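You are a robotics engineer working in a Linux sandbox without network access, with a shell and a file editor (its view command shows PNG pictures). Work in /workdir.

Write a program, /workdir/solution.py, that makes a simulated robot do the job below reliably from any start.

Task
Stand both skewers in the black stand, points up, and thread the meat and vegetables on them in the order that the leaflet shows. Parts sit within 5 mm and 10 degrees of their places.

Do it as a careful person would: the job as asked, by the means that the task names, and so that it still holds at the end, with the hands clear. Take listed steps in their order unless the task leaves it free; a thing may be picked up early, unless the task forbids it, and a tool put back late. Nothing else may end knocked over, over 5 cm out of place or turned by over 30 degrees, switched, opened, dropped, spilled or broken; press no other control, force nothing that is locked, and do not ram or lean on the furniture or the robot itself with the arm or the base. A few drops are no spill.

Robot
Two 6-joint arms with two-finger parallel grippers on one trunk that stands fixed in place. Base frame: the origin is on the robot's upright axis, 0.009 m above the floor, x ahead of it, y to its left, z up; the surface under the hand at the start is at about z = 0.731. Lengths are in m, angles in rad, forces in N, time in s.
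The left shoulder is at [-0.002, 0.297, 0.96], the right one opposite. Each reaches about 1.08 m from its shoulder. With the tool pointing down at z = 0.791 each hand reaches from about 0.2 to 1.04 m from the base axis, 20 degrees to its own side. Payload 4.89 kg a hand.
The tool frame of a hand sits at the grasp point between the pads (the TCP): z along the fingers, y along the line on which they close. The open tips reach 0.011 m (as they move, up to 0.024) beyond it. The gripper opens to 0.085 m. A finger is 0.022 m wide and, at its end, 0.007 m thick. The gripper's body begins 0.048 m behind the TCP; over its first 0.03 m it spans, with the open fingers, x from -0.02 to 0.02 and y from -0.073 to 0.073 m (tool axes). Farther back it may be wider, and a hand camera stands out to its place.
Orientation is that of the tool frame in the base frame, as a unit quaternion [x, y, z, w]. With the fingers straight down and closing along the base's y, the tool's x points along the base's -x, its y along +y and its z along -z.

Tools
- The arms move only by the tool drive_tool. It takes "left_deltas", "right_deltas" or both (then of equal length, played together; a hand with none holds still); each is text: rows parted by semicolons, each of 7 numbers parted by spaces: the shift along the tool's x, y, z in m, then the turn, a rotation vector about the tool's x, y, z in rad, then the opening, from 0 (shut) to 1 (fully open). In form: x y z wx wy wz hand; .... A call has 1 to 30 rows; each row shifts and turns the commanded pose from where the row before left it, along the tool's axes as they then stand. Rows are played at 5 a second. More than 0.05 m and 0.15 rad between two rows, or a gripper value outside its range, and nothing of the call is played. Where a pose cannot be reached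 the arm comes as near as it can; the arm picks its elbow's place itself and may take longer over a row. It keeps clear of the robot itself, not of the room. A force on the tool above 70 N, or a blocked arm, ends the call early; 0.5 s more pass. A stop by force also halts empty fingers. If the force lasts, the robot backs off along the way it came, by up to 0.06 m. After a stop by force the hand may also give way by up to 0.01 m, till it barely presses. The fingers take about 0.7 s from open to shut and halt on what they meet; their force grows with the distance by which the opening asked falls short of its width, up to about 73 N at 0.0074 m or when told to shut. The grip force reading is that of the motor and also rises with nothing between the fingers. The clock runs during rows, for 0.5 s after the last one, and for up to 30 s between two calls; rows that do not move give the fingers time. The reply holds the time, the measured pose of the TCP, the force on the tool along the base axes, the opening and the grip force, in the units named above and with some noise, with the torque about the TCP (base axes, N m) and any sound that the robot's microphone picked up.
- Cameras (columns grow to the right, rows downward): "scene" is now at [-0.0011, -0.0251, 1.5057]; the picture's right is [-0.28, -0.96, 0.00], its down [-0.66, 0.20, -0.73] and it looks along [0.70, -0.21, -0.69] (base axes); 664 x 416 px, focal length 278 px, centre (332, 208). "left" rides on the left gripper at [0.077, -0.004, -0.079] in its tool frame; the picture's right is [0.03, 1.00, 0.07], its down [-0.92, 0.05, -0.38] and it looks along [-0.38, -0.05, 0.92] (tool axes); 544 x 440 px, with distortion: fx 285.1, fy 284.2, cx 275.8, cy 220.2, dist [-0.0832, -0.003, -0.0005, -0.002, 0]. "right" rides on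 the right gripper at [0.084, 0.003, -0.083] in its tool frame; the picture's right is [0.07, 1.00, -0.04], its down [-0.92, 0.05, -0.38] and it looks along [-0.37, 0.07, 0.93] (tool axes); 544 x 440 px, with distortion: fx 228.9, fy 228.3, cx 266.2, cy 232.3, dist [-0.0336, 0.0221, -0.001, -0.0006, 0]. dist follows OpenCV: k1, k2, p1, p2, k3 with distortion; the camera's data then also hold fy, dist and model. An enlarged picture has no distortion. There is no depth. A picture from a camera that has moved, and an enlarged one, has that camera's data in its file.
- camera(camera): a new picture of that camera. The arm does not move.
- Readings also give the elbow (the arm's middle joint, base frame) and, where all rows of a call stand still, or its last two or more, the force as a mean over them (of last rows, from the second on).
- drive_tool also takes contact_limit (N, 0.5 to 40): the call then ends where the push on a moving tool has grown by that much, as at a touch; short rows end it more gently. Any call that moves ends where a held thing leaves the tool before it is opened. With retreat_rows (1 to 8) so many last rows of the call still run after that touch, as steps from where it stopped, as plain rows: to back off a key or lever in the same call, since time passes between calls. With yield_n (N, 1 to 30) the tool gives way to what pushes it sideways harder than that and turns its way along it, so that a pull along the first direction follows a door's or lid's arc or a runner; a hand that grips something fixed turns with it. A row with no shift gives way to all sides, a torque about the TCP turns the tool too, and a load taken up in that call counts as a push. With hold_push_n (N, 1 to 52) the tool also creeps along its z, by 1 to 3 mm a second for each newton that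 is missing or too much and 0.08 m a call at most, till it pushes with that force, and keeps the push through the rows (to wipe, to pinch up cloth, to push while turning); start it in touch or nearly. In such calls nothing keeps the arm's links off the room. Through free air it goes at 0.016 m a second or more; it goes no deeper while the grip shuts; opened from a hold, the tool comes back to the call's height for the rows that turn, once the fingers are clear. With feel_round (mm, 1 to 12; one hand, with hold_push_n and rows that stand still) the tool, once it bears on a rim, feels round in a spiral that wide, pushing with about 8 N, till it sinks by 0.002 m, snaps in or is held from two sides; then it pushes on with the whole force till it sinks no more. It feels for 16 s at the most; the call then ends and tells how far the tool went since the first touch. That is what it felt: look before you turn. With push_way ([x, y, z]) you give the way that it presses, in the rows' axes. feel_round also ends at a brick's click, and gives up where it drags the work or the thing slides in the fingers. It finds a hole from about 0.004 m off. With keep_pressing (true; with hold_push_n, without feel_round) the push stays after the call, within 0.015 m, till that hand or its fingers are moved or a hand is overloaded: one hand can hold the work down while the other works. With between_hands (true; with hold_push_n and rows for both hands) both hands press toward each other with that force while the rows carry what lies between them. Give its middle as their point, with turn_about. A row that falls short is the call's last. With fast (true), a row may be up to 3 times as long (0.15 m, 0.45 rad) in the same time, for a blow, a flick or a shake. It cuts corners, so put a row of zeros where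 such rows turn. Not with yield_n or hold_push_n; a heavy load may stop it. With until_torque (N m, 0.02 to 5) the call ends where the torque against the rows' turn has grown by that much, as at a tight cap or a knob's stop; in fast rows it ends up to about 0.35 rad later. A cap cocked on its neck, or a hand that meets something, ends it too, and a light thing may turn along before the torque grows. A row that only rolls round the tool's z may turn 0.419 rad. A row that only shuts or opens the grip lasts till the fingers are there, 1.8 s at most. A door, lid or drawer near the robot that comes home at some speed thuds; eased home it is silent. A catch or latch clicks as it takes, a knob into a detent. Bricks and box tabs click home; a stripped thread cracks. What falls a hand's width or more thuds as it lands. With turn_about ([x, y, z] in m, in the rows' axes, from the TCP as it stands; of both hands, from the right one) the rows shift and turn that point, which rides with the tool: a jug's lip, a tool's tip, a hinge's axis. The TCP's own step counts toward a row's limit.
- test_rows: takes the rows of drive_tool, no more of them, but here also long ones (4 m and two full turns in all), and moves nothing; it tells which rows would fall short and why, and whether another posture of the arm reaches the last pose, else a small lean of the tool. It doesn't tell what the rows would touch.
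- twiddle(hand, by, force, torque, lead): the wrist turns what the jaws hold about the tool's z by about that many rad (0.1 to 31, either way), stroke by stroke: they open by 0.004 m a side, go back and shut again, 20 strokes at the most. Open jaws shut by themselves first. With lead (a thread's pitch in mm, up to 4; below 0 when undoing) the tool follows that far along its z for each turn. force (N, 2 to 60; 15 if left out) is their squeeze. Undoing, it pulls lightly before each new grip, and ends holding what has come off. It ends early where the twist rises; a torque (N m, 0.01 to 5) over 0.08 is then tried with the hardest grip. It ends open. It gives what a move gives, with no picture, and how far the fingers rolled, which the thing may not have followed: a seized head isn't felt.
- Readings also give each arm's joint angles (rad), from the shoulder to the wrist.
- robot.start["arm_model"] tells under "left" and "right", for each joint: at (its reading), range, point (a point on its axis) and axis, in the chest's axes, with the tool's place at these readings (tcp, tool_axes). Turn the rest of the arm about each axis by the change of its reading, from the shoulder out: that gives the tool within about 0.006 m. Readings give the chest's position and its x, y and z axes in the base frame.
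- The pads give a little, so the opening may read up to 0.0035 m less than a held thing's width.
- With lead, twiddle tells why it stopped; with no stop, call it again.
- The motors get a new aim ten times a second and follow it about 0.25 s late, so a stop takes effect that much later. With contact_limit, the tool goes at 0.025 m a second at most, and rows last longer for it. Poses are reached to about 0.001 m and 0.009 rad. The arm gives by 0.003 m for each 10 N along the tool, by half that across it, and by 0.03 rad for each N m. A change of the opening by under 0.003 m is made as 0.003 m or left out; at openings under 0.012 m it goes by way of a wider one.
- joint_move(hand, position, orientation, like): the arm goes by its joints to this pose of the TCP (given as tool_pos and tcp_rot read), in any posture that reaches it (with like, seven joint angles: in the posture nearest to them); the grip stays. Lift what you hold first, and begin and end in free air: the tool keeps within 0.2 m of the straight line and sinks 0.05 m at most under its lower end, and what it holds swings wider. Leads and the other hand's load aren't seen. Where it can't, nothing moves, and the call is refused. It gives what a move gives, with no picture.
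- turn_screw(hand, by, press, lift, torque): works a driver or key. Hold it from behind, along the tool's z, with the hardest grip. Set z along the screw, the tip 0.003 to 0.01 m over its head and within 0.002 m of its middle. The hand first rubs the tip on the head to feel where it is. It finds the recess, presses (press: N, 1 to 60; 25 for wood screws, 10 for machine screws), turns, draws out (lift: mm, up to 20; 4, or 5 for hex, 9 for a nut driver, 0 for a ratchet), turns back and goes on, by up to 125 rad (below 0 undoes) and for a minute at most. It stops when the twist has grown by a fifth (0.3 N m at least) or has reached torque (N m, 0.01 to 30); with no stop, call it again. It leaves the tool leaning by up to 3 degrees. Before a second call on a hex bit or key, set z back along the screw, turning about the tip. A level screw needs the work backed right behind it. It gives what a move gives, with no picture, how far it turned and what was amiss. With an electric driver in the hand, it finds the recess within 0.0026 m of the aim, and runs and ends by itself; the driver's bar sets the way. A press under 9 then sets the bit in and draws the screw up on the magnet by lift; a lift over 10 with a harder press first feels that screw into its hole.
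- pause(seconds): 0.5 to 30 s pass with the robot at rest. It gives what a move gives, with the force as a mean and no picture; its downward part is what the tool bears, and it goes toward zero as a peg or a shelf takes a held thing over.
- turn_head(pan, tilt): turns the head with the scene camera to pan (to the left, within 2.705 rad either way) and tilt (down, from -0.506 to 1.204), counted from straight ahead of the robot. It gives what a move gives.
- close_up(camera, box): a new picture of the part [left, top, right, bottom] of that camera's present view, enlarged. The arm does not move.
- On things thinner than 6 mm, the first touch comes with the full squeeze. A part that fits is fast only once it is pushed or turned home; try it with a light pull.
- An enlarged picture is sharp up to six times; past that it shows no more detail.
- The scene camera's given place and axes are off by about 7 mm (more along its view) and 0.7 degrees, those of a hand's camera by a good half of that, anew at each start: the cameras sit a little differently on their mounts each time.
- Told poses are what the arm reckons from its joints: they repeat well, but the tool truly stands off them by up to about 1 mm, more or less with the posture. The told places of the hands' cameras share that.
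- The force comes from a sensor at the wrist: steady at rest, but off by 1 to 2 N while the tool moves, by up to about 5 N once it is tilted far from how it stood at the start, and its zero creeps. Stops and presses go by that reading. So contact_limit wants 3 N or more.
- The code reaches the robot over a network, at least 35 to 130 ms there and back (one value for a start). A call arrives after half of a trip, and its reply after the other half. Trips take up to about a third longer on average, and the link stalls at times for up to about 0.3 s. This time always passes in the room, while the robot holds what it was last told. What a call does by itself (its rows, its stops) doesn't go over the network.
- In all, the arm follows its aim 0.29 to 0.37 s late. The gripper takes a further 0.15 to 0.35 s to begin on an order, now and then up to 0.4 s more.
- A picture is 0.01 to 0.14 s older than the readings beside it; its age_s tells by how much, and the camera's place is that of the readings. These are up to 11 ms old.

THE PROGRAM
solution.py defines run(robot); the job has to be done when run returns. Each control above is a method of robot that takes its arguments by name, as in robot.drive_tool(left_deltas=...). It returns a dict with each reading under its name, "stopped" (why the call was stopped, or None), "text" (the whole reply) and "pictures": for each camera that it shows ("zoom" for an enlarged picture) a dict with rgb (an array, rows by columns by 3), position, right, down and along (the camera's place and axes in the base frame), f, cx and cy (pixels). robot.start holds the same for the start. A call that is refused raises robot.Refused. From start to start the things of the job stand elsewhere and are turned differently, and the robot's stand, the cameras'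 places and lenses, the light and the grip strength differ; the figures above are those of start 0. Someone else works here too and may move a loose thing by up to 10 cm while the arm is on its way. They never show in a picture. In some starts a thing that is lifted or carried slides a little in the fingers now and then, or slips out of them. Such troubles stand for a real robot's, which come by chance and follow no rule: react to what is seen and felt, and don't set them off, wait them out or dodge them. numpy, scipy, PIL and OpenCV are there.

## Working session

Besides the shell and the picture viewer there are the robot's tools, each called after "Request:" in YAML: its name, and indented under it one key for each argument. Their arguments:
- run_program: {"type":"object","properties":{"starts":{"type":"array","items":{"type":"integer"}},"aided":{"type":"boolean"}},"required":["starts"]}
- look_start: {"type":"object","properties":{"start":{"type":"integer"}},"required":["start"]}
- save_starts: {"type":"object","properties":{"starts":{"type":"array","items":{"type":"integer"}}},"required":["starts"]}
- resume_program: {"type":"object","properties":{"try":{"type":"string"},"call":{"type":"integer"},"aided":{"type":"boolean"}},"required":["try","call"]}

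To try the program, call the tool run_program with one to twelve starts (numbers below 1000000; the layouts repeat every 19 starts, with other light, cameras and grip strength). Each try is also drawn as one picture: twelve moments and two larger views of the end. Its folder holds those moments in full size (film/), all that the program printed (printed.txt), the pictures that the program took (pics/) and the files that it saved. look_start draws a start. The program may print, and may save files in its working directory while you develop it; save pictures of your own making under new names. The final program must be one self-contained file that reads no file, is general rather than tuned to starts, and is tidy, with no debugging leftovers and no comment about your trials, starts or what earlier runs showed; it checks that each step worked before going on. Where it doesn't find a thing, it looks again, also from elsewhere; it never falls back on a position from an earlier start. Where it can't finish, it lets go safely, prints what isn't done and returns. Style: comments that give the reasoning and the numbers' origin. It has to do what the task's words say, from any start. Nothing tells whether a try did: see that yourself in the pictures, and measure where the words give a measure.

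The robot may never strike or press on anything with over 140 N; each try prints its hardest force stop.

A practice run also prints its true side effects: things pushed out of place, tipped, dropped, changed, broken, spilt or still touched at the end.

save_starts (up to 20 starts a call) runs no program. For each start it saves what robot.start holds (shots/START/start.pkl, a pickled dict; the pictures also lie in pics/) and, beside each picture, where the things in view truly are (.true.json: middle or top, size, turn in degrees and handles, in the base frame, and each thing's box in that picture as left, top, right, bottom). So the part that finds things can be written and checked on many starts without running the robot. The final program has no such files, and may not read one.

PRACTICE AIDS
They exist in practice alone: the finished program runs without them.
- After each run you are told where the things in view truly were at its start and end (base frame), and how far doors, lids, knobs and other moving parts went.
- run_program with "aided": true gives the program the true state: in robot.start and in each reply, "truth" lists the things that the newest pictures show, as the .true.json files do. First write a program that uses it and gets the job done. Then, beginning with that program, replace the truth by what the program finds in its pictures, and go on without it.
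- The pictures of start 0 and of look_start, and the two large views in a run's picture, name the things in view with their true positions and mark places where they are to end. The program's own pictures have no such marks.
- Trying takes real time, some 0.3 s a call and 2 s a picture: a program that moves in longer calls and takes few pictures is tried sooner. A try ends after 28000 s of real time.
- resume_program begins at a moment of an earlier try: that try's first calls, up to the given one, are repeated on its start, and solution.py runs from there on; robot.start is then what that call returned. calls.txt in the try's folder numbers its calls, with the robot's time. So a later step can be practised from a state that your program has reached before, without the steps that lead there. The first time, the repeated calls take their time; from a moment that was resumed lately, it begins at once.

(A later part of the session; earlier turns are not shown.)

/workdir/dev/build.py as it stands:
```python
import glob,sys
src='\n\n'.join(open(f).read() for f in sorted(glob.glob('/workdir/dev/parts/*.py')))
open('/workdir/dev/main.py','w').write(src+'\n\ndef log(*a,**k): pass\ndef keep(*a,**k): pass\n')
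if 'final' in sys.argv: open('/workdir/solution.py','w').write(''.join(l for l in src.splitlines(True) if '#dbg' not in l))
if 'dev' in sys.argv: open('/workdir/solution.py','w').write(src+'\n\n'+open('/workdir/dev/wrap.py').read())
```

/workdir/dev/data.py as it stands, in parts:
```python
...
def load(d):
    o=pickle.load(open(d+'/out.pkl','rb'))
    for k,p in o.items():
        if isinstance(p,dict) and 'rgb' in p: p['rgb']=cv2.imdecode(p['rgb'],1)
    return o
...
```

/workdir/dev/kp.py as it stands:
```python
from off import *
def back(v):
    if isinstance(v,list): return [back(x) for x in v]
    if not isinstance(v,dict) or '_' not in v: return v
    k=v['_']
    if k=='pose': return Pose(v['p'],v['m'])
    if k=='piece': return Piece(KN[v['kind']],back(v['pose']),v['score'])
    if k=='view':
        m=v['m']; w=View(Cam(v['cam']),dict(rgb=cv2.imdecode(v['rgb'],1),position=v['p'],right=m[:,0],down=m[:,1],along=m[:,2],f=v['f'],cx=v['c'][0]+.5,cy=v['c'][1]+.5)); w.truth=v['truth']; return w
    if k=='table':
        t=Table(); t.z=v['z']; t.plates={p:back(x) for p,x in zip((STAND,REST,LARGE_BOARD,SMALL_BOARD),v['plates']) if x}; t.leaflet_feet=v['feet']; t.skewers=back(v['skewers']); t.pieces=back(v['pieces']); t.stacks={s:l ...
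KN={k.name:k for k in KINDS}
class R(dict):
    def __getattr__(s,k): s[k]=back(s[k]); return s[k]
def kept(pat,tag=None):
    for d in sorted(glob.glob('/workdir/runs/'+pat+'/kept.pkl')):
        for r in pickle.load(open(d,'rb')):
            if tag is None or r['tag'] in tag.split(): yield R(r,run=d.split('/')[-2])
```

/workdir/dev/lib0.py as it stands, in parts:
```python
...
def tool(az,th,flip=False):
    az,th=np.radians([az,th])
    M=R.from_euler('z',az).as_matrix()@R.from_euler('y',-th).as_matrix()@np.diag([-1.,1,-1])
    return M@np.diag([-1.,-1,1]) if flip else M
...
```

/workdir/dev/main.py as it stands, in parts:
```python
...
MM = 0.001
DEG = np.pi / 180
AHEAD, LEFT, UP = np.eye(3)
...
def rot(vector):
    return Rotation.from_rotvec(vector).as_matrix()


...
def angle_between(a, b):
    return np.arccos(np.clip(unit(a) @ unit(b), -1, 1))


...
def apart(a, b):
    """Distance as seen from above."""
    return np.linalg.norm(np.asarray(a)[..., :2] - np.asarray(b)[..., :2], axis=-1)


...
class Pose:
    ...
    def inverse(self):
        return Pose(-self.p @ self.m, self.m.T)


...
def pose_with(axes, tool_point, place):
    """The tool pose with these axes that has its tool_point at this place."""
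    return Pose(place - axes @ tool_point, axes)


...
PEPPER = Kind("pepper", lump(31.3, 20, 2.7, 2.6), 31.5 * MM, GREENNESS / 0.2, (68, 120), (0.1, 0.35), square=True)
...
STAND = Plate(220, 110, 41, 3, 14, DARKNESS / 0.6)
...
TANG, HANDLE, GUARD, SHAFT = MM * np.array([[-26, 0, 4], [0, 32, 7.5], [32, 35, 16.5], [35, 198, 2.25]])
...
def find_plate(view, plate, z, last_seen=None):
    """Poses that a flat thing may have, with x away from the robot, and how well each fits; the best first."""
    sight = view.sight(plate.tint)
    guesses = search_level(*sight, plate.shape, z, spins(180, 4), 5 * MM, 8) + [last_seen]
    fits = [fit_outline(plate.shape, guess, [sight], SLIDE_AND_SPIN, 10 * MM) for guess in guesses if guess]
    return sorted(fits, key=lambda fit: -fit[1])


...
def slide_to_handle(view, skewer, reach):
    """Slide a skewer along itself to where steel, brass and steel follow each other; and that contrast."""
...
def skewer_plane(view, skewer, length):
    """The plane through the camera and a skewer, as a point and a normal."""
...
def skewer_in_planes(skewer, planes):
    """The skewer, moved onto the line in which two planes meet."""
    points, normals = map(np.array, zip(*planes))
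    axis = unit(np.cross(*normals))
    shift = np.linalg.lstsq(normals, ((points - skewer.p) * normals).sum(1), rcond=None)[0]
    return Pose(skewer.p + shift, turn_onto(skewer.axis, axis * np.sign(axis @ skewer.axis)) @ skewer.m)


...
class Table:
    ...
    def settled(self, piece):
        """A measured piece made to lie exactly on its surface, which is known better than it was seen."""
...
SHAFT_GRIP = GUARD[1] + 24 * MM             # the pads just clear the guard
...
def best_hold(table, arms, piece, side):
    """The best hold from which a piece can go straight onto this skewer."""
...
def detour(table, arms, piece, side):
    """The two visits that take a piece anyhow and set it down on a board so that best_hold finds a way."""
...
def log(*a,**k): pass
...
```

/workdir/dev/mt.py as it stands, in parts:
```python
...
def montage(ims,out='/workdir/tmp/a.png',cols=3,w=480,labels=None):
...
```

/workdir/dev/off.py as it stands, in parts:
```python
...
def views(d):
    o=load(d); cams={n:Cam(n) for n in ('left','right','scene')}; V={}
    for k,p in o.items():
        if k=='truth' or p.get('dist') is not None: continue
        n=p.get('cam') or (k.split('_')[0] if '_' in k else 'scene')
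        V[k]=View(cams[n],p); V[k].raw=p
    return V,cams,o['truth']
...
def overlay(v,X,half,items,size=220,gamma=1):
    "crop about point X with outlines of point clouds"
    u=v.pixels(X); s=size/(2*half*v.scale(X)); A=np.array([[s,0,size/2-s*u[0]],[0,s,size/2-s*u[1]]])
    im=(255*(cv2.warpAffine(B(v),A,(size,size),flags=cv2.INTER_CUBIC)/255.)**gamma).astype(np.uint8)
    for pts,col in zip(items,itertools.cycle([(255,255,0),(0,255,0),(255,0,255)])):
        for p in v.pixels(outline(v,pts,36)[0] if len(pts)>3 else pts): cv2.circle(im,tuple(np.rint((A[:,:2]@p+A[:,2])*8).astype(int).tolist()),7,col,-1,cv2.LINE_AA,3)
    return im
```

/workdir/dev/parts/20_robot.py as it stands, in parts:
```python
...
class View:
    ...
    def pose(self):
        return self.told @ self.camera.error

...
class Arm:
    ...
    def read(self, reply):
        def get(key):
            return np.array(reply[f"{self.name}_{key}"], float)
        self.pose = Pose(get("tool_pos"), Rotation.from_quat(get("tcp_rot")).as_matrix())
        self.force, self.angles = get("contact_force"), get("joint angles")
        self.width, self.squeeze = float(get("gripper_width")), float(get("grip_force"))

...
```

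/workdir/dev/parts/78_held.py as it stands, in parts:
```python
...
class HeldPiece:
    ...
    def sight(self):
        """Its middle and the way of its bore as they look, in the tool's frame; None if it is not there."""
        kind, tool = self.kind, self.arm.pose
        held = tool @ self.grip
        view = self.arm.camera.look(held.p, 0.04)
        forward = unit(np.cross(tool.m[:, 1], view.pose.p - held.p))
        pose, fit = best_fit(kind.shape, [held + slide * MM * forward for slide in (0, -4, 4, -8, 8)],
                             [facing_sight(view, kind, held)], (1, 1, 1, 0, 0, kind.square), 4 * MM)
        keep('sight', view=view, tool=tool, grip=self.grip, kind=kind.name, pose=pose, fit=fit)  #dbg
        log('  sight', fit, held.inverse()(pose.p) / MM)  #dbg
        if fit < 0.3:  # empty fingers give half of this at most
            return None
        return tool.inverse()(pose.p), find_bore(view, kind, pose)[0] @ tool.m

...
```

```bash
            raise Setback("the skewer has slipped from the fingers")
        self.check_stand(arm)
        # The pads keep the shaft in the hand's middle plane; the head sees where it is in that plane.
        # It sees the stand in the same picture, which tells by how much it errs.
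        stand, socket = table.plates[STAND], table.socket(side)
        view = self.head.look(stand.p + 0.1 * UP, 0.15)
        seen = fit_outline(STAND.shape, stand, [view.sight(STAND.tint)], SLIDE_AND_SPIN, 8 * MM)[0]
        error = seen(SOCKETS[side]) - socket
        keep('insert', view=view, guess=arm.pose @ load.grip, error=error, stand=stand, side=side, tool=arm.pose)  #dbg
        eye, normal = skewer_plane(view, arm.pose @ load.grip + error, 0.19)
        held = skewer_in_planes(arm.pose @ load.grip, [(arm.pose.p, arm.pose.m[:, 1]), (eye - error, normal)])
        log('held', (held.p - arm.pose(load.grip.p)) / MM, held.axis, truth=('steel', held(UP * 0.086)))  #dbg
        load.grip = arm.pose.inverse() @ held
        if angle_between(held.axis, UP) > 4 * DEG:
            raise Setback("the skewer has turned in the fingers")
        seated = self.placing(arm, held, socket)
        # The mouth takes a tang that is 2 mm off. The skewer may also have slid 12 mm along itself.
        for aside in [0 * UP] + [2.5 * MM * spin[0] for spin in spins(360, 60)]:
            arm.move(seated + aside + UP * (14 * MM - TANG[0]), rest=1)
            arm.lower(seated + aside + -12 * MM * UP)
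            log('inserted', (arm.pose.p - seated.p) / MM, arm.force)  #dbg
            if arm.pose.p[2] - seated.p[2] < -TANG[0] / 2:
                return self.let_go(way)
        raise Setback("the skewer did not go into its socket")

    # ---- food

    def thread_next(self, side):
        table = self.table
        kind = RECIPES[side][len(table.stacks[side])]
        guess = max((piece for piece in table.pieces if piece.kind is kind), default=None,
                    key=lambda piece: piece.score * 0.8 ** self.tries_at(kind, piece.pose.p))
        if not guess:
            raise Setback(f"no {kind.name} is in sight")
        self.tried.append((kind, guess.pose.p))
        piece = self.inspect(guess)
        hold = best_hold(table, self.arms, piece, side)
        if not hold:
            hold, way = detour(table, self.arms, piece, side)
            log('! detour', kind.name, hold.cost, way.pose.p)  #dbg
            self.deliver(self.take_piece(hold, piece), lambda: (self.rise(hold.arm), self.set_down(way)))
            table.forget(piece.pose.p)
            return
        load = self.take_piece(hold, piece)
        try:
            self.deliver(load, lambda: self.thread(load, side))
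        except self.troubles:
            # It may have slipped over the point, and so have got there all the same.
            if apart(hold.arm.aim.p, table.socket(side)) > 0.05 or self.shows_on_seat(load, side) < 0.35:
                raise
        else:
            if self.shows_on_seat(load, side) < 0.1:
                raise Setback(f"the {kind.name} is not on the skewer")
        table.stacks[side].append(kind)
        table.forget(piece.pose.p)

    def inspect(self, guess):
        """Measure a piece from close by, and make sure that no other kind fits it better."""
        kind, place = guess.kind, guess.pose.p
        views = list(self.views_from_above(place, 0.06))
        if not views:
            raise Setback(f"the {kind.name} is out of reach")
        piece = max((measure_piece(views, other, place) for other in KINDS), key=lambda piece: piece.score)
        keep('inspect', views=views, guess=guess, piece=piece)  #dbg
        log('inspect', kind.name, guess.score, piece.kind.name, piece.score, piece.pose.axis, truth=(kind.name, piece.pose.p))  #dbg
        if piece.kind is not kind or piece.score < LIKELY:
            self.tried += [(kind, place)] * 2
            raise Setback(f"no {kind.name} is where one seemed to be")
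        return self.table.settled(piece)

    def take_piece(self, hold, piece):
        arm, kind = hold.arm, piece.kind
        self.park(but=arm)
        arm.swing(hold.gate)
        arm.opening = hold.opening
        arm.move(hold.pose + 0.05 * UP, rest=1)
        view = arm.camera.look(piece.pose.p, 0.045)
        pose, fit = fit_outline(kind.shape, piece.pose, [close_sight(view, kind, piece.pose.p)], SLIDE, 6 * MM)
        keep('last', view=view, piece=piece, pose=pose, fit=fit)  #dbg
        log('last look', arm.name, hold.cost, bearing(hold.pose.axis) / DEG, fit, (pose.p - piece.pose.p) / MM, truth=(kind.name, pose.p))  #dbg
        if fit < 0.35:
            raise Setback(f"the {kind.name} is not where it was")
        hold.pose += pose.p - piece.pose.p
        arm.move(hold.pose + -0.04 * downward(hold.pose.m))
        if arm.lower(hold.pose, 3 * MM) > 3 * MM:
            raise Setback(f"the fingers met something beside the {kind.name}")
        # One slip may be chance; after more, this kind is held a little more firmly.
        arm.pinch(width_between_pads(piece, hold.pose.m), 1 + 0.15 * np.clip(self.slips[kind] - 1, 0, 3))
        load = HeldPiece(hold, kind, pose)
        with contextlib.suppress(Setback):
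            arm.move(arm.aim + 0.04 * UP, step=0.01, rest=2)
            if not load.has_slid():
                return load
        self.slips[kind] += 1
        if load.in_hand():
            arm.lower(hold.pose)
        raise Setback(f"the {kind.name} did not come up with the fingers")

    def thread(self, load, side):
        table, arm, kind = self.table, load.arm, load.kind
        self.rise(arm)
        way = way_onto_skewer(table, arm, side, kind, load.grip)
        if not way:
            raise Setback(f"the {kind.name} cannot reach its seat as it is held")
        height = way.pose(load.grip.p)[2]
        to_point = table.point(side)[2] + kind.height / 2 - height
        aside = way.gate + 0.15 * arm.inward(way.gate.p)  # from here the piece does not hide the stand
        arm.swing(aside)
        arm.move(aside)
        self.check_stand(arm)
        place = at_height(table.socket(side), height)
        arm.swing(way.gate)
        arm.move(pose_with(way.pose.m, load.grip.p, place + UP * (to_point + 20 * MM)), rest=2)
        if load.has_slid():
            raise Setback(f"the {kind.name} has slid in the fingers")
        seated = self.placing(arm, arm.pose @ load.grip, place)
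        arm.move(seated + UP * (to_point + 7 * MM), rest=1)
        # The grip is too light for a miss to be felt: the point would push the piece up between the pads.
        if arm.lower(seated + UP * (to_point - 10 * MM)) > 0 or load.has_slid():
            raise Setback(f"the point missed the {kind.name}'s bore")
        arm.lower(seated + UP * (to_point - kind.height))
        arm.lower(seated + 7 * MM * UP, 5 * MM)
        arm.lower(seated, MM)
        log('seated', (arm.pose.p - seated.p) / MM, arm.force, arm.squeeze)  #dbg
        self.let_go(way)

    def shows_on_seat(self, load, side):
        """How clearly the hand, from above the skewer, sees the piece on its seat."""
        kind = load.kind
        place = self.table.seat(side) + UP * kind.height / 2
        view = load.arm.camera.look(place, 0.05)
        pose, fit = best_fit(kind.shape, [Pose(place, turn) for turn in upright_turns(kind)],
                             [facing_sight(view, kind, Pose(place))], SLIDE_AND_SPIN, 4 * MM)
        keep('after', view=view, kind=kind.name, place=place)  #dbg
        log('on seat', fit, skin_match(view, kind, pose), truth=(kind.name, pose.p))  #dbg
        return fit * skin_match(view, kind, pose)

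    # ---- the whole job

    def steps_left(self):
        """For each unfinished skewer its next layer (-1 is to stand it up) and its side, in the leaflet's order."""
        stacks = self.table.stacks
        steps = [(len(stacks[side]) if side in stacks else -1, side) for side in SIDES]
        return sorted((layer, side) for layer, side in steps if layer < len(RECIPES[side]))

    def attempt(self, step, *arguments):
        """Tells whether the step went well. If not, the fingers let go of whatever they still touch."""
        try:
            step(*arguments)
            return True
        except self.troubles as trouble:
            log('! SETBACK', step.__name__, arguments, trouble)  #dbg
            self.last_trouble = trouble
            for arm in self.arms:
                arm.jaws(min(max(arm.opening, arm.width + 8 * MM), arm.FULLY_OPEN))
            return False

    def work(self):
        if not any(self.attempt(self.get_ready) for _ in range(3)):
            return
        tries = collections.Counter()

        def next_step():
            return next((step for step in self.steps_left() if tries[step] < TRIES), None)

        while next_step() and any(self.attempt(self.survey, again or tries[next_step()] > 1) for again in range(3)):
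            step = next_step()
            if step:
                tries[step] += 1
                self.attempt(self.stand_skewer if step[0] < 0 else self.thread_next, step[1])


def run(robot):
    cook = Cook(robot)
    cook.work()
    for layer, side in cook.steps_left():
        lacking = ", ".join(kind.name for kind in RECIPES[side][max(layer, 0):])
        print(f"Not done: the {('left', 'right')[side]} skewer {'is not in the stand and ' * (layer < 0)}lacks {lacking}.")
    if cook.steps_left():
        print(f"The last trouble: {cook.last_trouble}.")
    cook.attempt(cook.park)
E
python - <<'E'
def sub(f,a,b):
    f='/workdir/dev/parts/'+f; s=open(f).read(); assert s.count(a)==1,(f,a,s.count(a)); open(f,'w').write(s.replace(a,b))
sub('15_things.py','''SOCKETS = MM''','''SIDES = (0, 1)  # left and right
SOCKETS = MM''')
sub('15_things.py',"in the stand's frame, left and right","in the stand's frame")
sub('50_find.py','''def measure_piece(''','''def facing_sight(view, kind, pose):
    """As View.sight. Seen along its bore, though, an aubergine is not dark but light."""
    along = angle_between(view.pose.p - pose.p, pose.axis) < 30 * DEG
    return view.sight(kind.tint - 2 * along * kind.tint.mean())


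def measure_piece(''')
sub('80_cook.py','''        self.tried = []''','''        self.last_trouble = None
        self.tried = []''')
E
cd /workdir && python dev/build.py dev && python -c "import solution" && python -m pyflakes dev/main.py; sed -n 1,12p runs/033_start106/printed.txt | cut -c1-200
```

```text
22 0.0 22 0.0 | tom -0.9,1.0,1 -0.7,0.8,1 -0.8,1.3,-0 -0.4,1.0,-0 -0.2,0.9,1 | tom -0.4,1.1,-0 -0.8,0.5,-0 -0.4,0.7,-0 -0.7,0.4,1 -0.7,0.7,-0 
python3.13: No module named pyflakes
```

```bash
cd /workdir/dev && python - <<'E'
def sub(f,a,b):
    f='/workdir/dev/parts/'+f; s=open(f).read(); assert s.count(a)==1,(f,a,s.count(a)); open(f,'w').write(s.replace(a,b))
sub('78_held.py','''        if fit < 0.3:  # empty fingers give half of this at most
            return None
        return tool.inverse()(pose.p), find_bore''','''        middle = tool.inverse()(pose.p)
        if fit < 0.3 or np.linalg.norm(middle - self.first_grip.p) > 20 * MM:  # empty fingers give 0.15
            return None
        return middle, find_bore''')
E
cat > sub.py <<'E'
def sub(f,a,b):
    import glob
    f=glob.glob('/workdir/dev/parts/'+f+'*')[0]; s=open(f).read(); assert s.count(a)==1,(f,a,s.count(a)); open(f,'w').write(s.replace(a,b))
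E
python build.py dev
cat > t2.py <<'E'
from kp import *
rng=np.random.default_rng(0)
# stand by global+local in hand views
E_=[]
for r in kept('028*','survey hover insert'):
    if r.tag=='survey': t=r.table; continue
    v=r.far if r.tag=='hover' else r.near
    s,f=find_plate(v,STAND,t.z,t.plates[STAND])[0]; g=find_plate(v,STAND,t.z)[:1]
    E_.append((r.tag=='hover',f,apart(s.p,t.plates[STAND].p)/MM,apart(g[0][0].p,s.p)/MM if g else 999))
E_=np.array(E_)
for h in (0,1): e=E_[E_[:,0]==h]; print('stand',h,len(e),e[:,1].min(),e[:,2].max(),(e[:,3]>3).sum())
# skewer in hand with perturbed guesses
out=[]
for r in list(kept('028*','insert'))+list(kept('02[347]*','insert')):
    T=[t for t in r.view.truth if 'steel' in t['name'] and np.linalg.norm(t['centre']-r.guess(UP*.086))<.03]
    eye,n0=skewer_plane(r.view,r.guess,.19); ref=skewer_in_planes(r.guess,[(r.tool.p,r.tool.m[:,1]),(eye,n0)])
    e=[]
    for k in range(6):
        g=r.guess; gp=g(UP*SHAFT_GRIP); R_=rot(r.tool.m[:,1]*rng.uniform(-9,9)*DEG)
        g=pose_with(R_@g.m,UP*SHAFT_GRIP,gp+r.tool.m@(rng.uniform(-5,5,3)*[1,0,1]*MM))
        try: p=skewer_in_planes(g,[(r.tool.p,r.tool.m[:,1]),skewer_plane(r.view,g,.19)]); e.append(apart(p(UP*TANG[0]),ref(UP*TANG[0]))/MM)
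        except Setback: e.append(-1)
    out.append('%.1f:'%(angle_between(ref.axis,UP)/DEG)+','.join('%.0f'%x for x in e))
print(*out)
out=[]
for r in list(kept('028*','take_skewer'))+list(kept('02[347]*','take_skewer')):
    T=[t for v in r.views for t in v.truth if 'steel' in t['name']]; e=[]
    for k in range(4):
        g=r.skewer+k*rng.uniform(-4,4,3)*MM
        try: p=skewer_in_planes(g,[skewer_plane(v,g,.12) for v in r.views]); p,c=slide_to_handle(r.views[1],p,15*MM); e.append(min(np.linalg.norm(p(UP*.086)-t['centre']) for t in T)/MM if T else 0)
        except Setback: e.append(-1)
    out.append(','.join('%.0f'%x for x in e))
print(*out)
E
python t2.py
cat > pl2.py <<'E'
from kp import *
class Rb: start=pickle.load(open('/workdir/shots/0/start.pkl','rb'))
arms=[Arm(Rb,'right'),Arm(Rb,'left')]
if __name__=='__main__':
  for r in kept('028_start201','survey inspect'):
    if r.tag=='survey': t=r.table; continue
    p=t.settled(r.piece)
    if p.kind is not PEPPER: continue
    print(p.pose.p,p.pose.axis,p.score,t.stacks.keys())
    t0=time.time(); h=best_hold(t,arms,p,0); print(h and (h.arm.name,h.cost),time.time()-t0)
    h,w=detour(t,arms,p,0); print(h.arm.name,h.cost,h.pose.m,w.pose.p,w.pose.axis,w.cost,time.time()-t0); break
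E
python pl2.py
```

```text
stand 0 11 0.408891244827964 734.5708699836202 3
stand 1 52 0.4690259291427612 1.8253337160106942 7
0.3:0,0,0,0,0,0 0.7:0,0,0,0,0,0 0.0:0,0,0,0,0,0 0.3:0,0,0,0,0,0 0.9:0,0,0,5,0,0 0.4:0,0,0,0,0,0 0.5:0,0,0,0,0,0 0.1:0,0,0,0,0,0 0.4:0,0,0,0,0,0 1.1:0,0,0,0,0,0 0.0:0,0,4,0,0,0 5.2:0,0,0,7,0,0 0.8:0,0,0,0,0,0
3,3,3,2 1,1,1,1 2,2,2,2 0,1,1,1 3,1,2,2 2,2,1,0 2,1,1,1 0,1,1,1 1,1,1,1 1,1,0,1 1,1,1,0 1,1,1,1 1,1,1,0
[ 0.74 -0.27  0.76] [ 0.97 -0.26  0.  ] 0.6351551494600676 dict_keys([0])
('right', np.float64(8.102043452220121)) 0.14989352226257324
left 9.25855134891636 [[-0.73  0.26  0.63]
 [ 0.19  0.97 -0.17]
 [-0.66 -0.   -0.75]] [0.92 0.24 0.78] [ 0.63 -0.17 -0.75] 9.25855134891636 0.4534728527069092
```

```bash
cd /workdir/dev && python - <<'E'
from sub import sub
sub('75','''        table = self.table
        for view in views:
            for stand, fit in find_plate(view, STAND, table.z, table.plates.get(STAND))[:1]:
                log('stand by', view.camera.name, fit, (stand.p - table.plates.get(STAND, stand).p) / MM, truth=('stand', stand.p + UP * 0.018))  #dbg
                if fit > 0.35:  # the fingers may hide half of it
                    table.plates[STAND] = stand
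                    return stand
''','''        table = self.table
        last_seen = table.plates.get(STAND)
        for view in views:
            # The fingers are black too, so a fit counts a tenth less for each 0.1 m that the stand would have moved.
            stand, fit = max(find_plate(view, STAND, table.z, last_seen), default=(None, 0),
                             key=lambda fit: fit[1] - apart(fit[0].p, (last_seen or fit[0]).p))
            if stand: log('stand by', view.camera.name, fit, (stand.p - (last_seen or stand).p) / MM, truth=('stand', stand.p + UP * 0.018))  #dbg
            if fit > 0.35:  # they may also hide half of it
                table.plates[STAND] = stand
                return stand
''')
E
python build.py dev
```

```text
(no output)
```

Request:
run_program:
  starts: [201,106]
  aided: true

```text
start 201: the program ran to its end; ended at 1572 s after 1049 calls; force stops 0; side effects: none; picture: runs/034_start201/film.png
truly, at the start (base frame, m): skewer stand middle [0.872, -0.002, 0.762], turned -75.0 degrees; steel skewer middle [0.66, -0.064, 0.771], turned -160.0 degrees; steel skewer middle [0.718, -0.049, 0.771], turned -160.0 degrees; red onion round middle [0.693, -0.223, 0.752], turned 72.0 degrees; lamb cube middle [0.946, 0.333, 0.758], turned 93.0 degrees; green pepper chunk middle [0.738, -0.27, 0.76], turned 74.0 degrees; lamb cube middle [0.674, 0.126, 0.758], turned -137.0 degrees; small tomato middle [0.984, -0.215, 0.76], turned 22.0 degrees; aubergine round middle [0.859, -0.362, 0.767], turned 17.0 degrees; kofte ball middle [0.707, 0.308, 0.761], turned 74.0 degrees; aubergine round middle [0.704, -0.502, 0.757], turned 53.0 degrees; kofte ball middle [0.775, 0.367, 0.761], turned -47.0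 degrees; small tomato middle [0.679, -0.301, 0.76], turned 39.0 degrees; vegetable board middle [0.865, -0.34, 0.749], turned -78.0 degrees; skewer rest middle [0.683, -0.033, 0.759], turned -75.0 degrees
truly, at the end (base frame, m): skewer stand middle [0.872, -0.002, 0.762], turned -75.0 degrees; steel skewer middle [0.858, 0.052, 0.866], turned 78.0 degrees; steel skewer middle [0.886, -0.055, 0.866], turned 76.0 degrees; red onion round middle [0.856, 0.051, 0.823], turned 142.0 degrees; lamb cube middle [0.856, 0.052, 0.844], turned 116.0 degrees; green pepper chunk middle [0.857, 0.051, 0.868], turned -101.0 degrees; lamb cube middle [0.859, 0.052, 0.892], turned -75.0 degrees; small tomato middle [0.886, -0.053, 0.93], turned 32.0 degrees; aubergine round middle [0.885, -0.054, 0.828], turned 17.0 degrees; kofte ball middle [0.886, -0.055, 0.852], turned -144.0 degrees; aubergine round middle [0.885, -0.054, 0.877], turned 64.0 degrees; kofte ball middle [0.886, -0.053, 0.902], turned -145.0 degrees; small tomato middle [0.858, 0.051, 0.922], turned 109.0 degrees
 674.6 ! retry the pepper has slid in the fingers 
 678.3 ! retry the pepper cannot reach its seat as it is held 
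 680.6 ! retry the pepper cannot reach its seat as it is held 
 682.9 ! retry the pepper cannot reach its seat as it is held 
 702.4 ! SETBACK thread_next (0) the pepper cannot reach its seat as it is held 
 789.0 ! retry the pepper has slid in the fingers 
 792.6 ! retry the pepper cannot reach its seat as it is held 
 794.9 ! retry the pepper cannot reach its seat as it is held 
 797.1 ! retry the pepper cannot reach its seat as it is held 
 816.7 ! SETBACK thread_next (0) the pepper cannot reach its seat as it is held 
 980.9 ! retry the pepper has slid in the fingers 
 991.4 ! retry the stand has been moved 
 996.0 ! retry the stand has been moved 
1571.6 ! end; real 1.2e+03 cpu 40.1

start 106: the program ran to its end; ended at 1869 s after 1265 calls; force stops 0; side effects: none; picture: runs/034_start106/film.png
truly, at the start (base frame, m): skewer stand middle [0.872, -0.002, 0.762], turned -75.0 degrees; steel skewer middle [0.66, -0.064, 0.771], turned -160.0 degrees; steel skewer middle [0.718, -0.049, 0.771], turned -160.0 degrees; red onion round middle [0.693, -0.223, 0.752], turned 72.0 degrees; lamb cube middle [0.946, 0.333, 0.758], turned 93.0 degrees; green pepper chunk middle [0.738, -0.27, 0.76], turned 77.0 degrees; lamb cube middle [0.674, 0.126, 0.758], turned -137.0 degrees; small tomato middle [0.984, -0.215, 0.76], turned 22.0 degrees; aubergine round middle [0.859, -0.362, 0.767], turned 17.0 degrees; kofte ball middle [0.707, 0.308, 0.761], turned 74.0 degrees; aubergine round middle [0.704, -0.502, 0.757], turned 53.0 degrees; kofte ball middle [0.775, 0.367, 0.761], turned -47.0 degrees; small tomato middle [0.679, -0.301, 0.76], turned 39.0 degrees; skewer rest middle [0.683, -0.033, 0.759], turned -75.0 degrees; vegetable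 board middle [0.865, -0.34, 0.749], turned -78.0 degrees; meat board middle [0.84, 0.272, 0.749], turned -64.0 degrees
truly, at the end (base frame, m): skewer stand middle [0.872, -0.002, 0.762], turned -75.0 degrees; steel skewer middle [0.857, 0.051, 0.866], turned 78.0 degrees; steel skewer middle [0.886, -0.055, 0.866], turned 77.0 degrees; red onion round middle [0.858, 0.051, 0.823], turned 141.0 degrees; lamb cube middle [0.858, 0.051, 0.845], turned 116.0 degrees; green pepper chunk middle [0.742, -0.276, 0.76], turned 84.0 degrees; lamb cube middle [0.674, 0.126, 0.758], turned -137.0 degrees; small tomato middle [0.984, -0.215, 0.76], turned 22.0 degrees; aubergine round middle [0.886, -0.054, 0.828], turned 17.0 degrees; kofte ball middle [0.886, -0.056, 0.852], turned -144.0 degrees; aubergine round middle [0.886, -0.055, 0.877], turned 64.0 degrees; kofte ball middle [0.886, -0.055, 0.902], turned -132.0 degrees; small tomato middle [0.887, -0.054, 0.93], turned 22.0 degrees
 651.2 ! SETBACK thread_next (0) the pepper did not come up with the fingers 
 726.3 ! SETBACK thread_next (0) the pepper did not come up with the fingers 
 871.4 ! SETBACK thread_next (0) the pepper did not come up with the fingers 
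1017.9 ! SETBACK thread_next (0) the pepper did not come up with the fingers 
1157.8 ! SETBACK thread_next (0) the pepper did not come up with the fingers 
1275.8 ! SETBACK thread_next (0) the pepper did not come up with the fingers 
1429.9 ! SETBACK thread_next (0) the pepper did not come up with the fingers 
1589.9 ! SETBACK thread_next (0) the pepper did not come up with the fingers 
1864.3 ! retry the tomato has slipped from the fingers 
Not done: the left skewer lacks pepper, lamb, tomato.
The last trouble: the pepper did not come up with the fingers.
1869.0 ! end; real 1.36e+03 cpu 79
```

```bash
cd /workdir/runs && grep -v "  pinch" 034_start201/log.txt | awk '$1>590 && $1<1030' | cut -c1-150 | grep -v "sight\|cannot reach"; echo; grep -v "  pinch" 034_start106/log.txt | awk '($1>570 && $1<730) || $1>1840' | cut -c1-190
```

```text
 590.7 stand by scene 0.749 [ 0.293 -0.956  0.   ] | err [ 0.4 -0.2  0.1] tilt 0
 603.5 inspect pepper 0.87 pepper 0.706 [ 0.966 -0.259  0.   ] | err [ 1.   2.5 -2.7] tilt 88
 610.3 last look right 4.68 -15 0.555 [-2.4 -0.4  0. ] | err [-1.4  2.  -0.2] tilt 88
 659.4 pinched -0.05 0.5 1.5 
 661.7 in hand [-0.394 -0.     0.229] 7.71 1.3 | err [-1.2  1.  -0.2] tilt 88
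 669.6 stand by right 0.574 [-0.3  2.7  0. ] | err [0.1 2.5 0.1] tilt 0
 674.6 in hand [ 1.1 -0.  -2.5] -34.6 0.9 | err [ 0.5  1.1 -0.2] tilt 2
 674.6 ! retry the pepper has slid in the fingers 
 709.4 stand by scene 0.747 [ 0.2 -2.8  0. ] | err [ 0.3 -0.3  0.1] tilt 0
 722.0 inspect pepper 0.885 pepper 0.78 [ 0.972 -0.236  0.   ] | err [ 1.5  2.2 -3.2] tilt 88
 728.8 last look right 4.67 -13.6 0.683 [-2.5 -0.3  0. ] | err [-1.   1.9 -0.2] tilt 88
 775.5 pinched -0.05 0.5 1.17 
 777.8 in hand [ 0.1  0.  -1.6] 6.02 1.3 | err [ 0.1  0.5 -0.2] tilt 88
 785.7 stand by right 0.58 [-0.3  3.   0. ] | err [-0.1  2.8  0.1] tilt 0
 789.0 in hand [ 1.1 -0.  -1.6] -32.9 1.4 | err [ 0.9  0.9 -1.6] tilt 2
 789.0 ! retry the pepper has slid in the fingers 
 891.6 stand by scene 0.755 [ 0.4 -2.9  0. ] | err [ 0.4 -0.1  0.1] tilt 0
 910.1 inspect pepper 0.881 pepper 0.76 [ 0.979 -0.203  0.   ] | err [ 1.5  1.6 -1.9] tilt 88
 917.2 last look right 13.6 -11.7 0.577 [-2.4 -0.1  0. ] | err [-1.   1.5 -0.2] tilt 88
 967.4 pinched -0.17 0.1 1.27 
 969.7 in hand [ 0.091  0.002 -0.795] -6.73 1.3 | err [-0.3  0.9 -0.1] tilt 88
 977.6 stand by right 0.581 [-0.5  2.6  0. ] | err [-0.1  2.5  0.1] tilt 0
 980.9 in hand [ 1.2  0.  -2.1] -27.3 1.7 | err [ 1.6  1.4 -1.3] tilt 2
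 980.9 ! retry the pepper has slid in the fingers 
 991.4 stand by right 0.362 [-2.7 13.   0. ] | err [-2.8 15.5  0.1] tilt 0
 991.4 ! retry the stand has been moved 
 996.0 stand by right 0.332 [-3.  11.7  0. ] | err [-5.8 27.2  0.1] tilt 0
 996.0 stand by scene 0.441 [  3.4 -15.3   0. ] | err [0.6 0.3 0.1] tilt 0
 996.0 ! retry the stand has been moved 
1000.8 stand by right 0.362 [0.581 0.481 0.   ] | err [1.2 0.7 0.1] tilt 0
1004.4 in hand [ 3.   0.  -1.9] -31.7 1.1 | err [ 4.2  0.3 -1.9] tilt 29
1008.3 in hand [-0.607 -0.002  0.749] -24.7 1.9 | err [ 4.2  0.  -1.4] tilt 34
1017.0 seated [ 0.528 -0.329 -0.253] [ 3.4  2.8 -2.7] 0.7 
1022.2 on seat 0.616 1 | err [1.7 0.7 0.1] tilt 0
1027.5 stand by scene 0.756 [-0.709 -0.865  0.   ] | err [ 0.5 -0.1  0.1] tilt 0

 570.4   sight 0.664 [-0.545  0.14   0.957] 
 570.4 in hand [ 0.    -0.186  0.16 ] -11.5 1.4 | err [ 0.8  1.4 -1.7] tilt 1
 574.1   sight 0.654 [-0.527  0.512  0.852] 
 574.1 in hand [-0.     0.185  0.055] -1.21 1.5 | err [ 0.7  1.1 -1.5] tilt 1
 584.0 seated [ 1.076 -0.585  0.645] [ 0.4 -1.4  0.3] 1.4 
 589.0 on seat 0.67 1 | err [-0.   0.9 -0.9] tilt 0
 592.1 stand by scene 0.873 [ 0.241 -0.677  0.   ] | err [ 0.7  0.8 -0.9] tilt 0
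 604.0 inspect pepper 0.876 pepper 0.832 [ 0.977 -0.215  0.   ] | err [ 0.4 -0.  -2. ] tilt 88
 610.6 last look right 5.58 -12.4 0.515 [ 1.6 -0.5  0. ] | err [ 2.  -0.5 -1.3] tilt 88
 641.8 pinched 0.22 0.5 1.1 
 641.8   sight 0.763 [-2.  -0.1  3.8] 
 644.0   sight 0.757 [-2.1 -0.1  3. ] 
 644.0 in hand [-0.151 -0.003 -0.828] -31.2 0.8 | err [ 2.9 -0.7 -0.8] tilt 88
 651.2 ! SETBACK thread_next (0) the pepper did not come up with the fingers 
 660.2 stand by scene 0.868 [-0.021 -0.098  0.   ] | err [ 0.6  0.7 -0.9] tilt 0
 672.5 inspect pepper 0.852 pepper 0.832 [ 0.979 -0.204  0.   ] | err [ 0.7 -0.2 -1.8] tilt 88
 679.2 last look right 5.6 -11.8 0.515 [ 1.138 -0.371  0.   ] | err [ 1.8 -0.5 -1.3] tilt 88
 716.9 pinched 0.1 0.5 0.967 
 716.9   sight 0.839 [-1.6  0.   2.7] 
 719.1   sight 0.768 [-1.8  0.4  2.5] 
 719.1 in hand [-0.22  -0.001 -0.198] -37.5 1.4 | err [ 2.  -0.3 -1.1] tilt 88
 726.3 ! SETBACK thread_next (0) the pepper did not come up with the fingers 
1848.2 pinched -0.23 0.755 0.933 
1848.2   sight 0.831 [-0.032 -0.045  1.468] 
1850.5   sight 0.799 [0.048 0.226 1.191] 
1850.5 in hand [ 0.137  0.238 -0.278] -0.28 0.7 | err [-0.3 -0.7 -1.1] tilt 0
1861.0 stand by right 0.497 [0.019 0.012 0.   ] | err [ 0.6  0.7 -0.9] tilt 0
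1864.3   sight 0.163 [  0.6  -0.  -12.6] 
1864.3 ! retry the tomato has slipped from the fingers 
1865.5   sight 0.108 [ 1.4 -0.2 -5.1] 
1865.5 on seat 0.962 1 | err [ 0.4 -0.1  0.1] tilt 0
1869.0 ! end; real 1.36e+03 cpu 79 
```

```bash
cd /workdir/dev && cat > v4.py <<'E'
from kp import *
# usage: v4.py run t0 t1 [run t0 t1 ...]
ims=[];L=[]
a=sys.argv[1:]
for run,t0,t1 in zip(a[::3],a[1::3],a[2::3]):
  for r in kept(run,'sight last after inspect'):
    if float(t0)<=r.t<=float(t1):
        if r.tag=='sight': K=KN[r.kind]; im=overlay(r.view,r.pose.p,.035,[r.pose(K.shape)]); L.append('%.0f sight %.2f'%(r.t,r.fit))
        elif r.tag=='last': im=overlay(r.view,r.pose.p,.04,[r.pose(r.piece.kind.shape)]); L.append('%.0f last %.2f'%(r.t,r.fit))
        elif r.tag=='inspect':
            p=r.piece; ims.append(overlay(r.views[0],p.pose.p,.04,[p.pose(p.kind.shape)])); L.append('%.0f insp %s %.2f'%(r.t,p.kind.name,p.score)); im=overlay(r.views[1],p.pose.p,.04,[p.pose(p.kind.shape)]); L.append('')
        else: im=overlay(r.view,r.place,.04,[]); L.append('%.0f after'%r.t)
        ims.append(im)
montage(ims,cols=min(7,len(ims)),w=220,labels=L)
E
python v4.py 034_start201 590 680 034_start106 570 655 034_start106 1840 1870
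```

```text
(no output)
```

View /workdir/tmp/a.png

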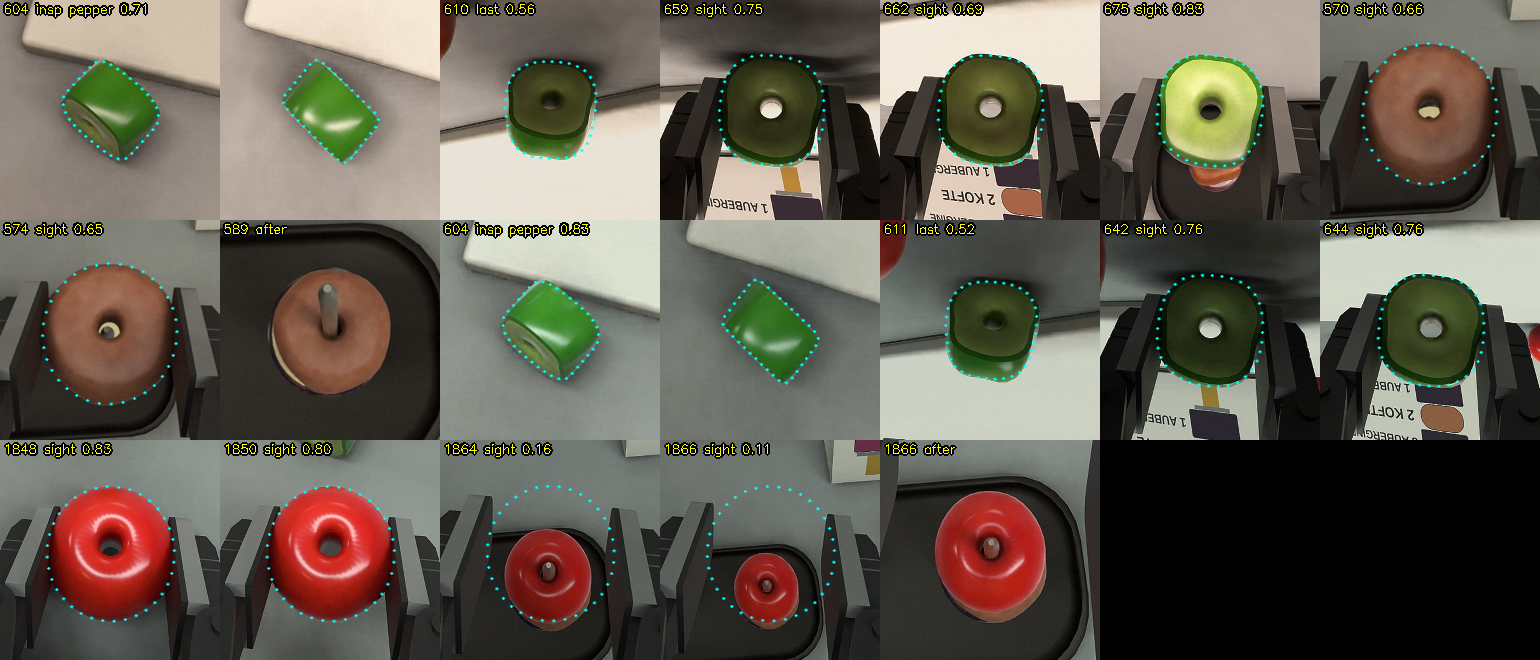

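```bash
cd /workdir/dev && cat > tr5.py <<'E'
import pickle,sys,numpy as np
from scipy.spatial.transform import Rotation as Ro
np.set_printoptions(precision=1,suppress=True)
run,t0,t1,arm,name=sys.argv[1:6]
for r in pickle.load(open('../runs/'+run+'/trace.pkl','rb')):
    if float(t0)<=r['t']<=float(t1) and arm+'_tool_pos' in r:
        p=np.array(r[arm+'_tool_pos']); m=Ro.from_quat(r[arm+'_tcp_rot']).as_matrix()
        c=sorted([t for t in r.get('truth') or [] if name in t['name']],key=lambda t:np.linalg.norm(t['centre']-p))
        print(r['t'],r['call'],(p*1000).round(),'w',r[arm+'_gripper_width'],'F',r[arm+'_grip_force'],r[arm+'_contact_force'],((c[0]['centre']-p)@m*1000,c[0]['tilt']) if c else '',r['stopped'] or '')
E
python tr5.py 034_start106 1843 1866 right tomato; grep "  pinch" ../runs/034_start106/log.txt | tail -14; grep ready ../runs/034*/log.txt | cut -c1-120;  for d in ../runs/034*; do grep -E "pinched|^ *[0-9.]+ inspect" $d/log.txt | awk '/inspect/{k=$3} /pinched/{printf "%s %s %s %s; ",substr(k,1,3),$3,$4,$5}'; echo; done; python tr3.py '034*'
```

```text
1843.7 pause [ 669. -303.  768.] w 0.0364 F 0.5 [-0.1, 2.4, -1.1] (array([ 1.3, -0.5, 13.1]), 0) 
1844.8 drive_tool [ 669. -303.  768.] w 0.0445 F 0.0 [-0.1, 2.4, -1.2] (array([ 1.3, -0.5, 13.1]), 0) 
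1846.1 drive_tool [ 669. -303.  768.] w 0.0364 F 0.8 [-0.2, 2.2, -1.2] (array([ 1.3, -0.5, 13.1]), 0) 
1847.2 pause [ 669. -303.  768.] w 0.0364 F 0.5 [-0.5, 2.4, -1.2] (array([ 1.3, -0.5, 13.1]), 0) 
1848.2 pause [ 669. -303.  768.] w 0.0369 F 1.5 [-0.3, 2.6, -0.8] (array([ 1.3, -0.5, 13.1]), 0) 
1850.5 drive_tool [ 669. -303.  808.] w 0.0364 F 0.7 [0.4, 1.9, -1.4] (array([ 1.2, -0.6, 13.2]), 0) 
1852.7 drive_tool [ 669. -303. 1082.] w 0.0364 F 0.2 [0.1, 1.9, -1.5] (array([ 0.4, -0.4, 12.7]), 0) 
1860.2 joint_move [ 740. -116. 1083.] w 0.0364 F 0.0 [0.1, 2.0, -0.6] (array([ 2.3, -0.2, 16. ]), 3) 
1861.0 drive_tool [ 740. -116. 1083.] w 0.0364 F 0.1 [0.2, 2.3, -1.0] (array([ 2.2, -0.2, 15.9]), 3) 
1862.8 joint_move [ 877.  -55. 1083.] w 0.0364 F 0.7 [-0.1, 2.3, -1.4] (array([ 2.9,  0. , 16. ]), 3) 
1864.3 drive_tool [ 877.  -55. 1022.] w 0.0364 F 0.0 [0.1, 1.8, -0.3] (array([-62.5,  -0.3,  67.6]), 0) 
1865.5 drive_tool [ 877.  -55. 1083.] w 0.0364 F 0.0 [-0.3, 2.7, -1.8] (array([-108.6,   -0. ,  107.8]), 0) 
1805.8   pinch 1.06 1.05 0.1 
1808.2   pinch 0.94 1.05 0.1 
1810.8   pinch 0.82 1.05 0 
1813.2   pinch 0.7 1.05 0 
1815.8   pinch 0.58 1.05 0 
1820.5   pinch 0.46 0.255 0.633 
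1823.1   pinch 0.43 0.755 0.1 
1825.5   pinch 0.31 0.755 0.1 
1828.1   pinch 0.19 0.755 0.1 
1830.5   pinch 0.07 0.755 0 
1834.2   pinch -0.05 0.755 0.1 
1838.9   pinch -0.17 -0.245 0.6 
1843.7   pinch -0.2 0.255 0.5 
1848.2   pinch -0.23 0.755 0.933 
../runs/034_start106/log.txt: 104.5 ready 0.797 [ 0.873 -0.001  0.743] 130 17 (16.3 21.8) ([-2.3  1.  -9.2] [-0.6  4.8  
../runs/034_start201/log.txt: 110.2 ready 0.817 [0.872 0.    0.744] 147 18 (21.2 18.9) ([-1.2 -0.4  9.3] [ 0.3  0.1 -4.5
oni -0.5 0.206 1.77; aub 0.22 0.61 1.1; lam -0.62 -0.26 1.47; kof 0.55 1 1.3; pep 0.22 0.5 1.1; pep 0.1 0.5 0.967; pep 0.19 0.5 1.87; pep 0.22 0.5 1.63; pep 0.1 0.5 1.6; pep 1.18 1.8 1.47; pep 0.04 0.5 1.67; pep -0.11 0.5 1.47; aub -0.26 0.11 1.07; kof 0.43 0.601 1.4; tom -0.23 0.755 0.933; 
oni -0.14 0.106 1.03; aub 0.22 0.71 1.1; lam -0.5 -0.0601 1.07; kof 0.7 1 1.07; pep -0.05 0.5 1.5; pep -0.05 0.5 1.17; pep -0.17 0.1 1.27; aub -1.16 -0.99 1.1; lam -0.29 -9.71e-14 1.03; kof 0.4 0.757 1.4; tom -0.14 0.206 1.13; tom -0.08 0.255 1.27; 
034_start106: ste [0. 1/0/2/1; ste [0.5 -; oni 1.77 -; oni 1.77 -; oni 1.77 -; aub 1.1 -; aub 1.1 -; aub 1.1 -; lam 1.47 -; lam 1.47 1/1/1/1/2/1; lam 1.47 1/1/1/1/2/1/1/1; kof 1.3 -; kof 1.3 0/1/2/2/2/2; kof 1.3 0/1/2/2/2/2/2/2; pep 1.1 -; pep 0.967 -; pep 1.87 -; pep 1.63 -; pep 1.6 -; pep 1.47 -; pep 1.67 -; pep 1.47 -; aub 1.07 -; aub 1.07 -; aub 1.07 -; kof 1.4 -; kof 1.4 -; kof 1.4 -; tom 0.933 -; 
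034_start201: ste [ -; ste [ 0/1/1/2/2; oni 1.03 -; oni 1.03 -; oni 1.03 -; aub 1.1 -; aub 1.1 1/1/1/1/1/2; aub 1.1 1/1/1/1/1/2/1/1; lam 1.07 -; lam 1.07 -; lam 1.07 -; kof 1.07 -; kof 1.07 -; kof 1.07 -; pep 1.5 -; pep 1.5 1/1/2/2/2/2; pep 1.17 -; pep 1.17 1/1/1/1/2/1; pep 1.27 -; pep 1.27 0/0/2/2/2/2; pep 1.27 0/0/2/2/2/2/2/2/2/2/2/2/2/2/1/1/1/1/1/1/2; pep 1.27 0/0/2/2/2/2/2/2/2/2/2/2/2/2/1/1/1/1/1/1/2/2/1; aub 1.1 -; aub 1.1 -; aub 1.1 -; lam 1.03 -; lam 1.03 -; lam 1.03 -; kof 1.4 -; kof 1.4 -; kof 1.4 -; tom 1.13 -; tom 1.13 -; tom 1.13 -; tom 1.27 -; tom 1.27 -; tom 1.27 -; 
```

```bash
cd /workdir/runs && for d in 029* 032*; do echo $d; head -c 900 $d/printed.txt; echo; done; cat 032_start106/solution.py | tail -32 | cut -c1-220
```

```text
029_start106
the fingers closed on nothing
the fingers closed on nothing
the fingers closed on nothing
the fingers closed on nothing
the fingers closed on nothing
the fingers closed on nothing
the fingers closed on nothing

the fingers closed on nothing
the fingers closed on nothing
the fingers closed on nothing
the fingers closed on nothing
the fingers closed on nothing
the fingers closed on nothing
the fingers closed on nothing


029_start203
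the fingers closed on nothing
the fingers closed on nothing
the fingers closed on nothing
the fingers closed on nothing
the fingers closed on nothing
the fingers closed on nothing
the fingers closed on nothing


029_start207
the fingers closed on nothing
the fingers closed on nothing
the fingers closed on nothing
the fingers closed on nothing
the fingers closed on nothing
the fingers closed on nothing
the fingers closed on nothing


032_start106
0.5:-1 w36.4,0.0>0.1,4; 1.0:22s w35.1,0.0>0.0,15; 1.5:23s w34.3,0.1>0.1,15; 1.5:22s w34.8,0.2>0.1,15; 2.0:21s w34.3,0.0>0.0,15; 2.0:22s w34.8,0.1>0.1,15; 2.5:23s w34.1,0.3>0.0,15; 2.5:22s w34.1,0.2>0.0,15; 
2 0.0255 0.0 [-0.    -0.     0.002] None ['fingers rolled: -0.105', 'strokes: 1']
tw w25.5,0.0>0.1,15; 3 0.0252 0.0 [-0.    -0.001  0.003] None ['fingers rolled: -0.105', 'strokes: 1']
tw w25.2,0.0>0.0,15; 
0.5:21s w36.4,0.1>0.1,15; 1.0:22s w35.1,0.0>0.1,15; 1.5:23s w34.3,0.2>0.0,15; 1.5:22s w34.3,0.1>0.1,15; 2.0:22s w34.3,0.0>0.1,15; 2.0:23s w34.3,0.0>0.0,15; 2.5:23s w33.5,0.0>0.0,15; 2.5:23s w33.5,0.1>0.0,15; 
2 0.0255 0.2 [-0.001  0.     0.002] None ['fingers rolled: -0.105', 'strokes: 1']
tw w25.5,0.1>0.0,15; 3 0.0252 0.1 [-0.    -0.001  0.002] None ['fingers rolled: -0.105', 'strokes: 1']
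tw w25.2,0.1>0.1,15; 

032_start203
0.5:-1 w36.5,1.1>0.7,15; 1.0:19s w35.5,0.9>0.1,15; 1.5:21s w34.8,1.6>1.6,-0; 1.5:22s w34.8,1.1>1.2,1; 2.0:22s w34.0,0.8>0.0,15; 2.0:22s w34.5,1.1>0.1,15; 2.5:22s w34.0,0.4>0.1,15; 2.5:22s w34.5,1.3>0.0,15; 
2 0.0248 0.1 [-0.     0.     0.002] None ['fingers rolled: -0.105', 'strokes: 1']
tw w24.8,0.1>0.1,15; 3 0.0248 0.0 [-0.001 -0.001  0.002] None ['fingers rolled: -0.105', 'strokes: 1']
tw w24.8,0.0>0.1,15; 

def run(robot):
    c=Cook(robot)
    for a in c.arms: c.park(a)
    T=robot.camera(camera='scene')['truth']
    for t in T:
        K=next((k for k in (TOMATO,) if k.name in t['name']),None)
        if not K or t['tilt']>3: continue
        X=np.array(t['centre']); a=c.arms[int(X[1]>-0.1)]
        others=[np.array(u['centre']) for u in T if u is not t and u['size'][0]<.06]
        blocks=[Block(Pose(o+.02*UP),.024) for o in others]+[Block(Pose(np.array(u['centre'])+.02*UP,rot(UP*u['yaw']*DEG)),.002,np.array(u['size'][:2])/2) for u in T if 'stand' in u['name'] or 'rest' in u['name']]
        hds=np.arange(0,360,10)*DEG
        Ps=[pose_with(hand_axes(hd,FOOD_TILT),PAD_CORNER,X+UP*(0.005-K.height/2)) for hd in hds]
        Ps=[P for P in Ps if a.reaches(P,P+0.3*UP) and c.table.room(a,P,.055,blocks)>.002]
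        if not Ps: continue
        P=max(Ps,key=lambda P:P.axis@(X-a.base))
        def where(): return min((u for u in robot.camera(camera=a.name)['truth'] if K.name in u['name']),key=lambda u:np.linalg.norm(u['centre']-X))
        sg=1 if a.reaches(P,Pose(P.p,rot(UP*.7)@P.m)) else -1 if a.reaches(P,Pose(P.p,rot(-UP*.7)@P.m)) else 0
        a.swing(P+0.3*UP); a.jaws(K.girth+.012); a.move(P+0.05*UP)
        def place(): return pose_with(P.m,PAD_CORNER,where()['centre']+UP*(0.005-K.height/2))
        def lift(tag):
            F=a.feel(); w=a.width; u=where(); B=a.aim; st=a.drive(B+.015*UP,step=.005,rest=25); v=where()
            print(tag,'w%.1f,%.1f>%.1f,%.0f%s'%(w/MM,F,a.feel(),15-(v['centre'][2]-u['centre'][2])/MM,'S' if st else ''),end='; ')
            a.drive(B,step=.002,contact_limit=4); a.jaws(K.girth+.012)
        for d in (.5,1,1.5,1.5,2,2,2.5,2.5):
            Q=place(); a.move(Q+.035*UP); a.jaws(K.girth-d*MM); st=a.drive(Q,step=.002,contact_limit=5)
            lift('%.1f:%.0f%s'%(d,(a.pose.p-Q.p)[2]/MM,'s' if st else ''))
        print()
        for f in (2,3):
            Q=place(); a.move(Q+.004*UP); a.drive(Q+.002*UP,step=.002,contact_limit=4)
            r=robot.twiddle(hand=a.name,by=-0.1,force=f,lead=-0.5); a.read(r); a.aim=a.pose; print(f,a.width,a.squeeze,(a.pose.p-Q.p).round(3),r['stopped'],[l[:200] for l in r['text'].split('\n') if not l.startswith(('le
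            a.opening=a.width; lift('tw')
        print(); c.park(a)
```

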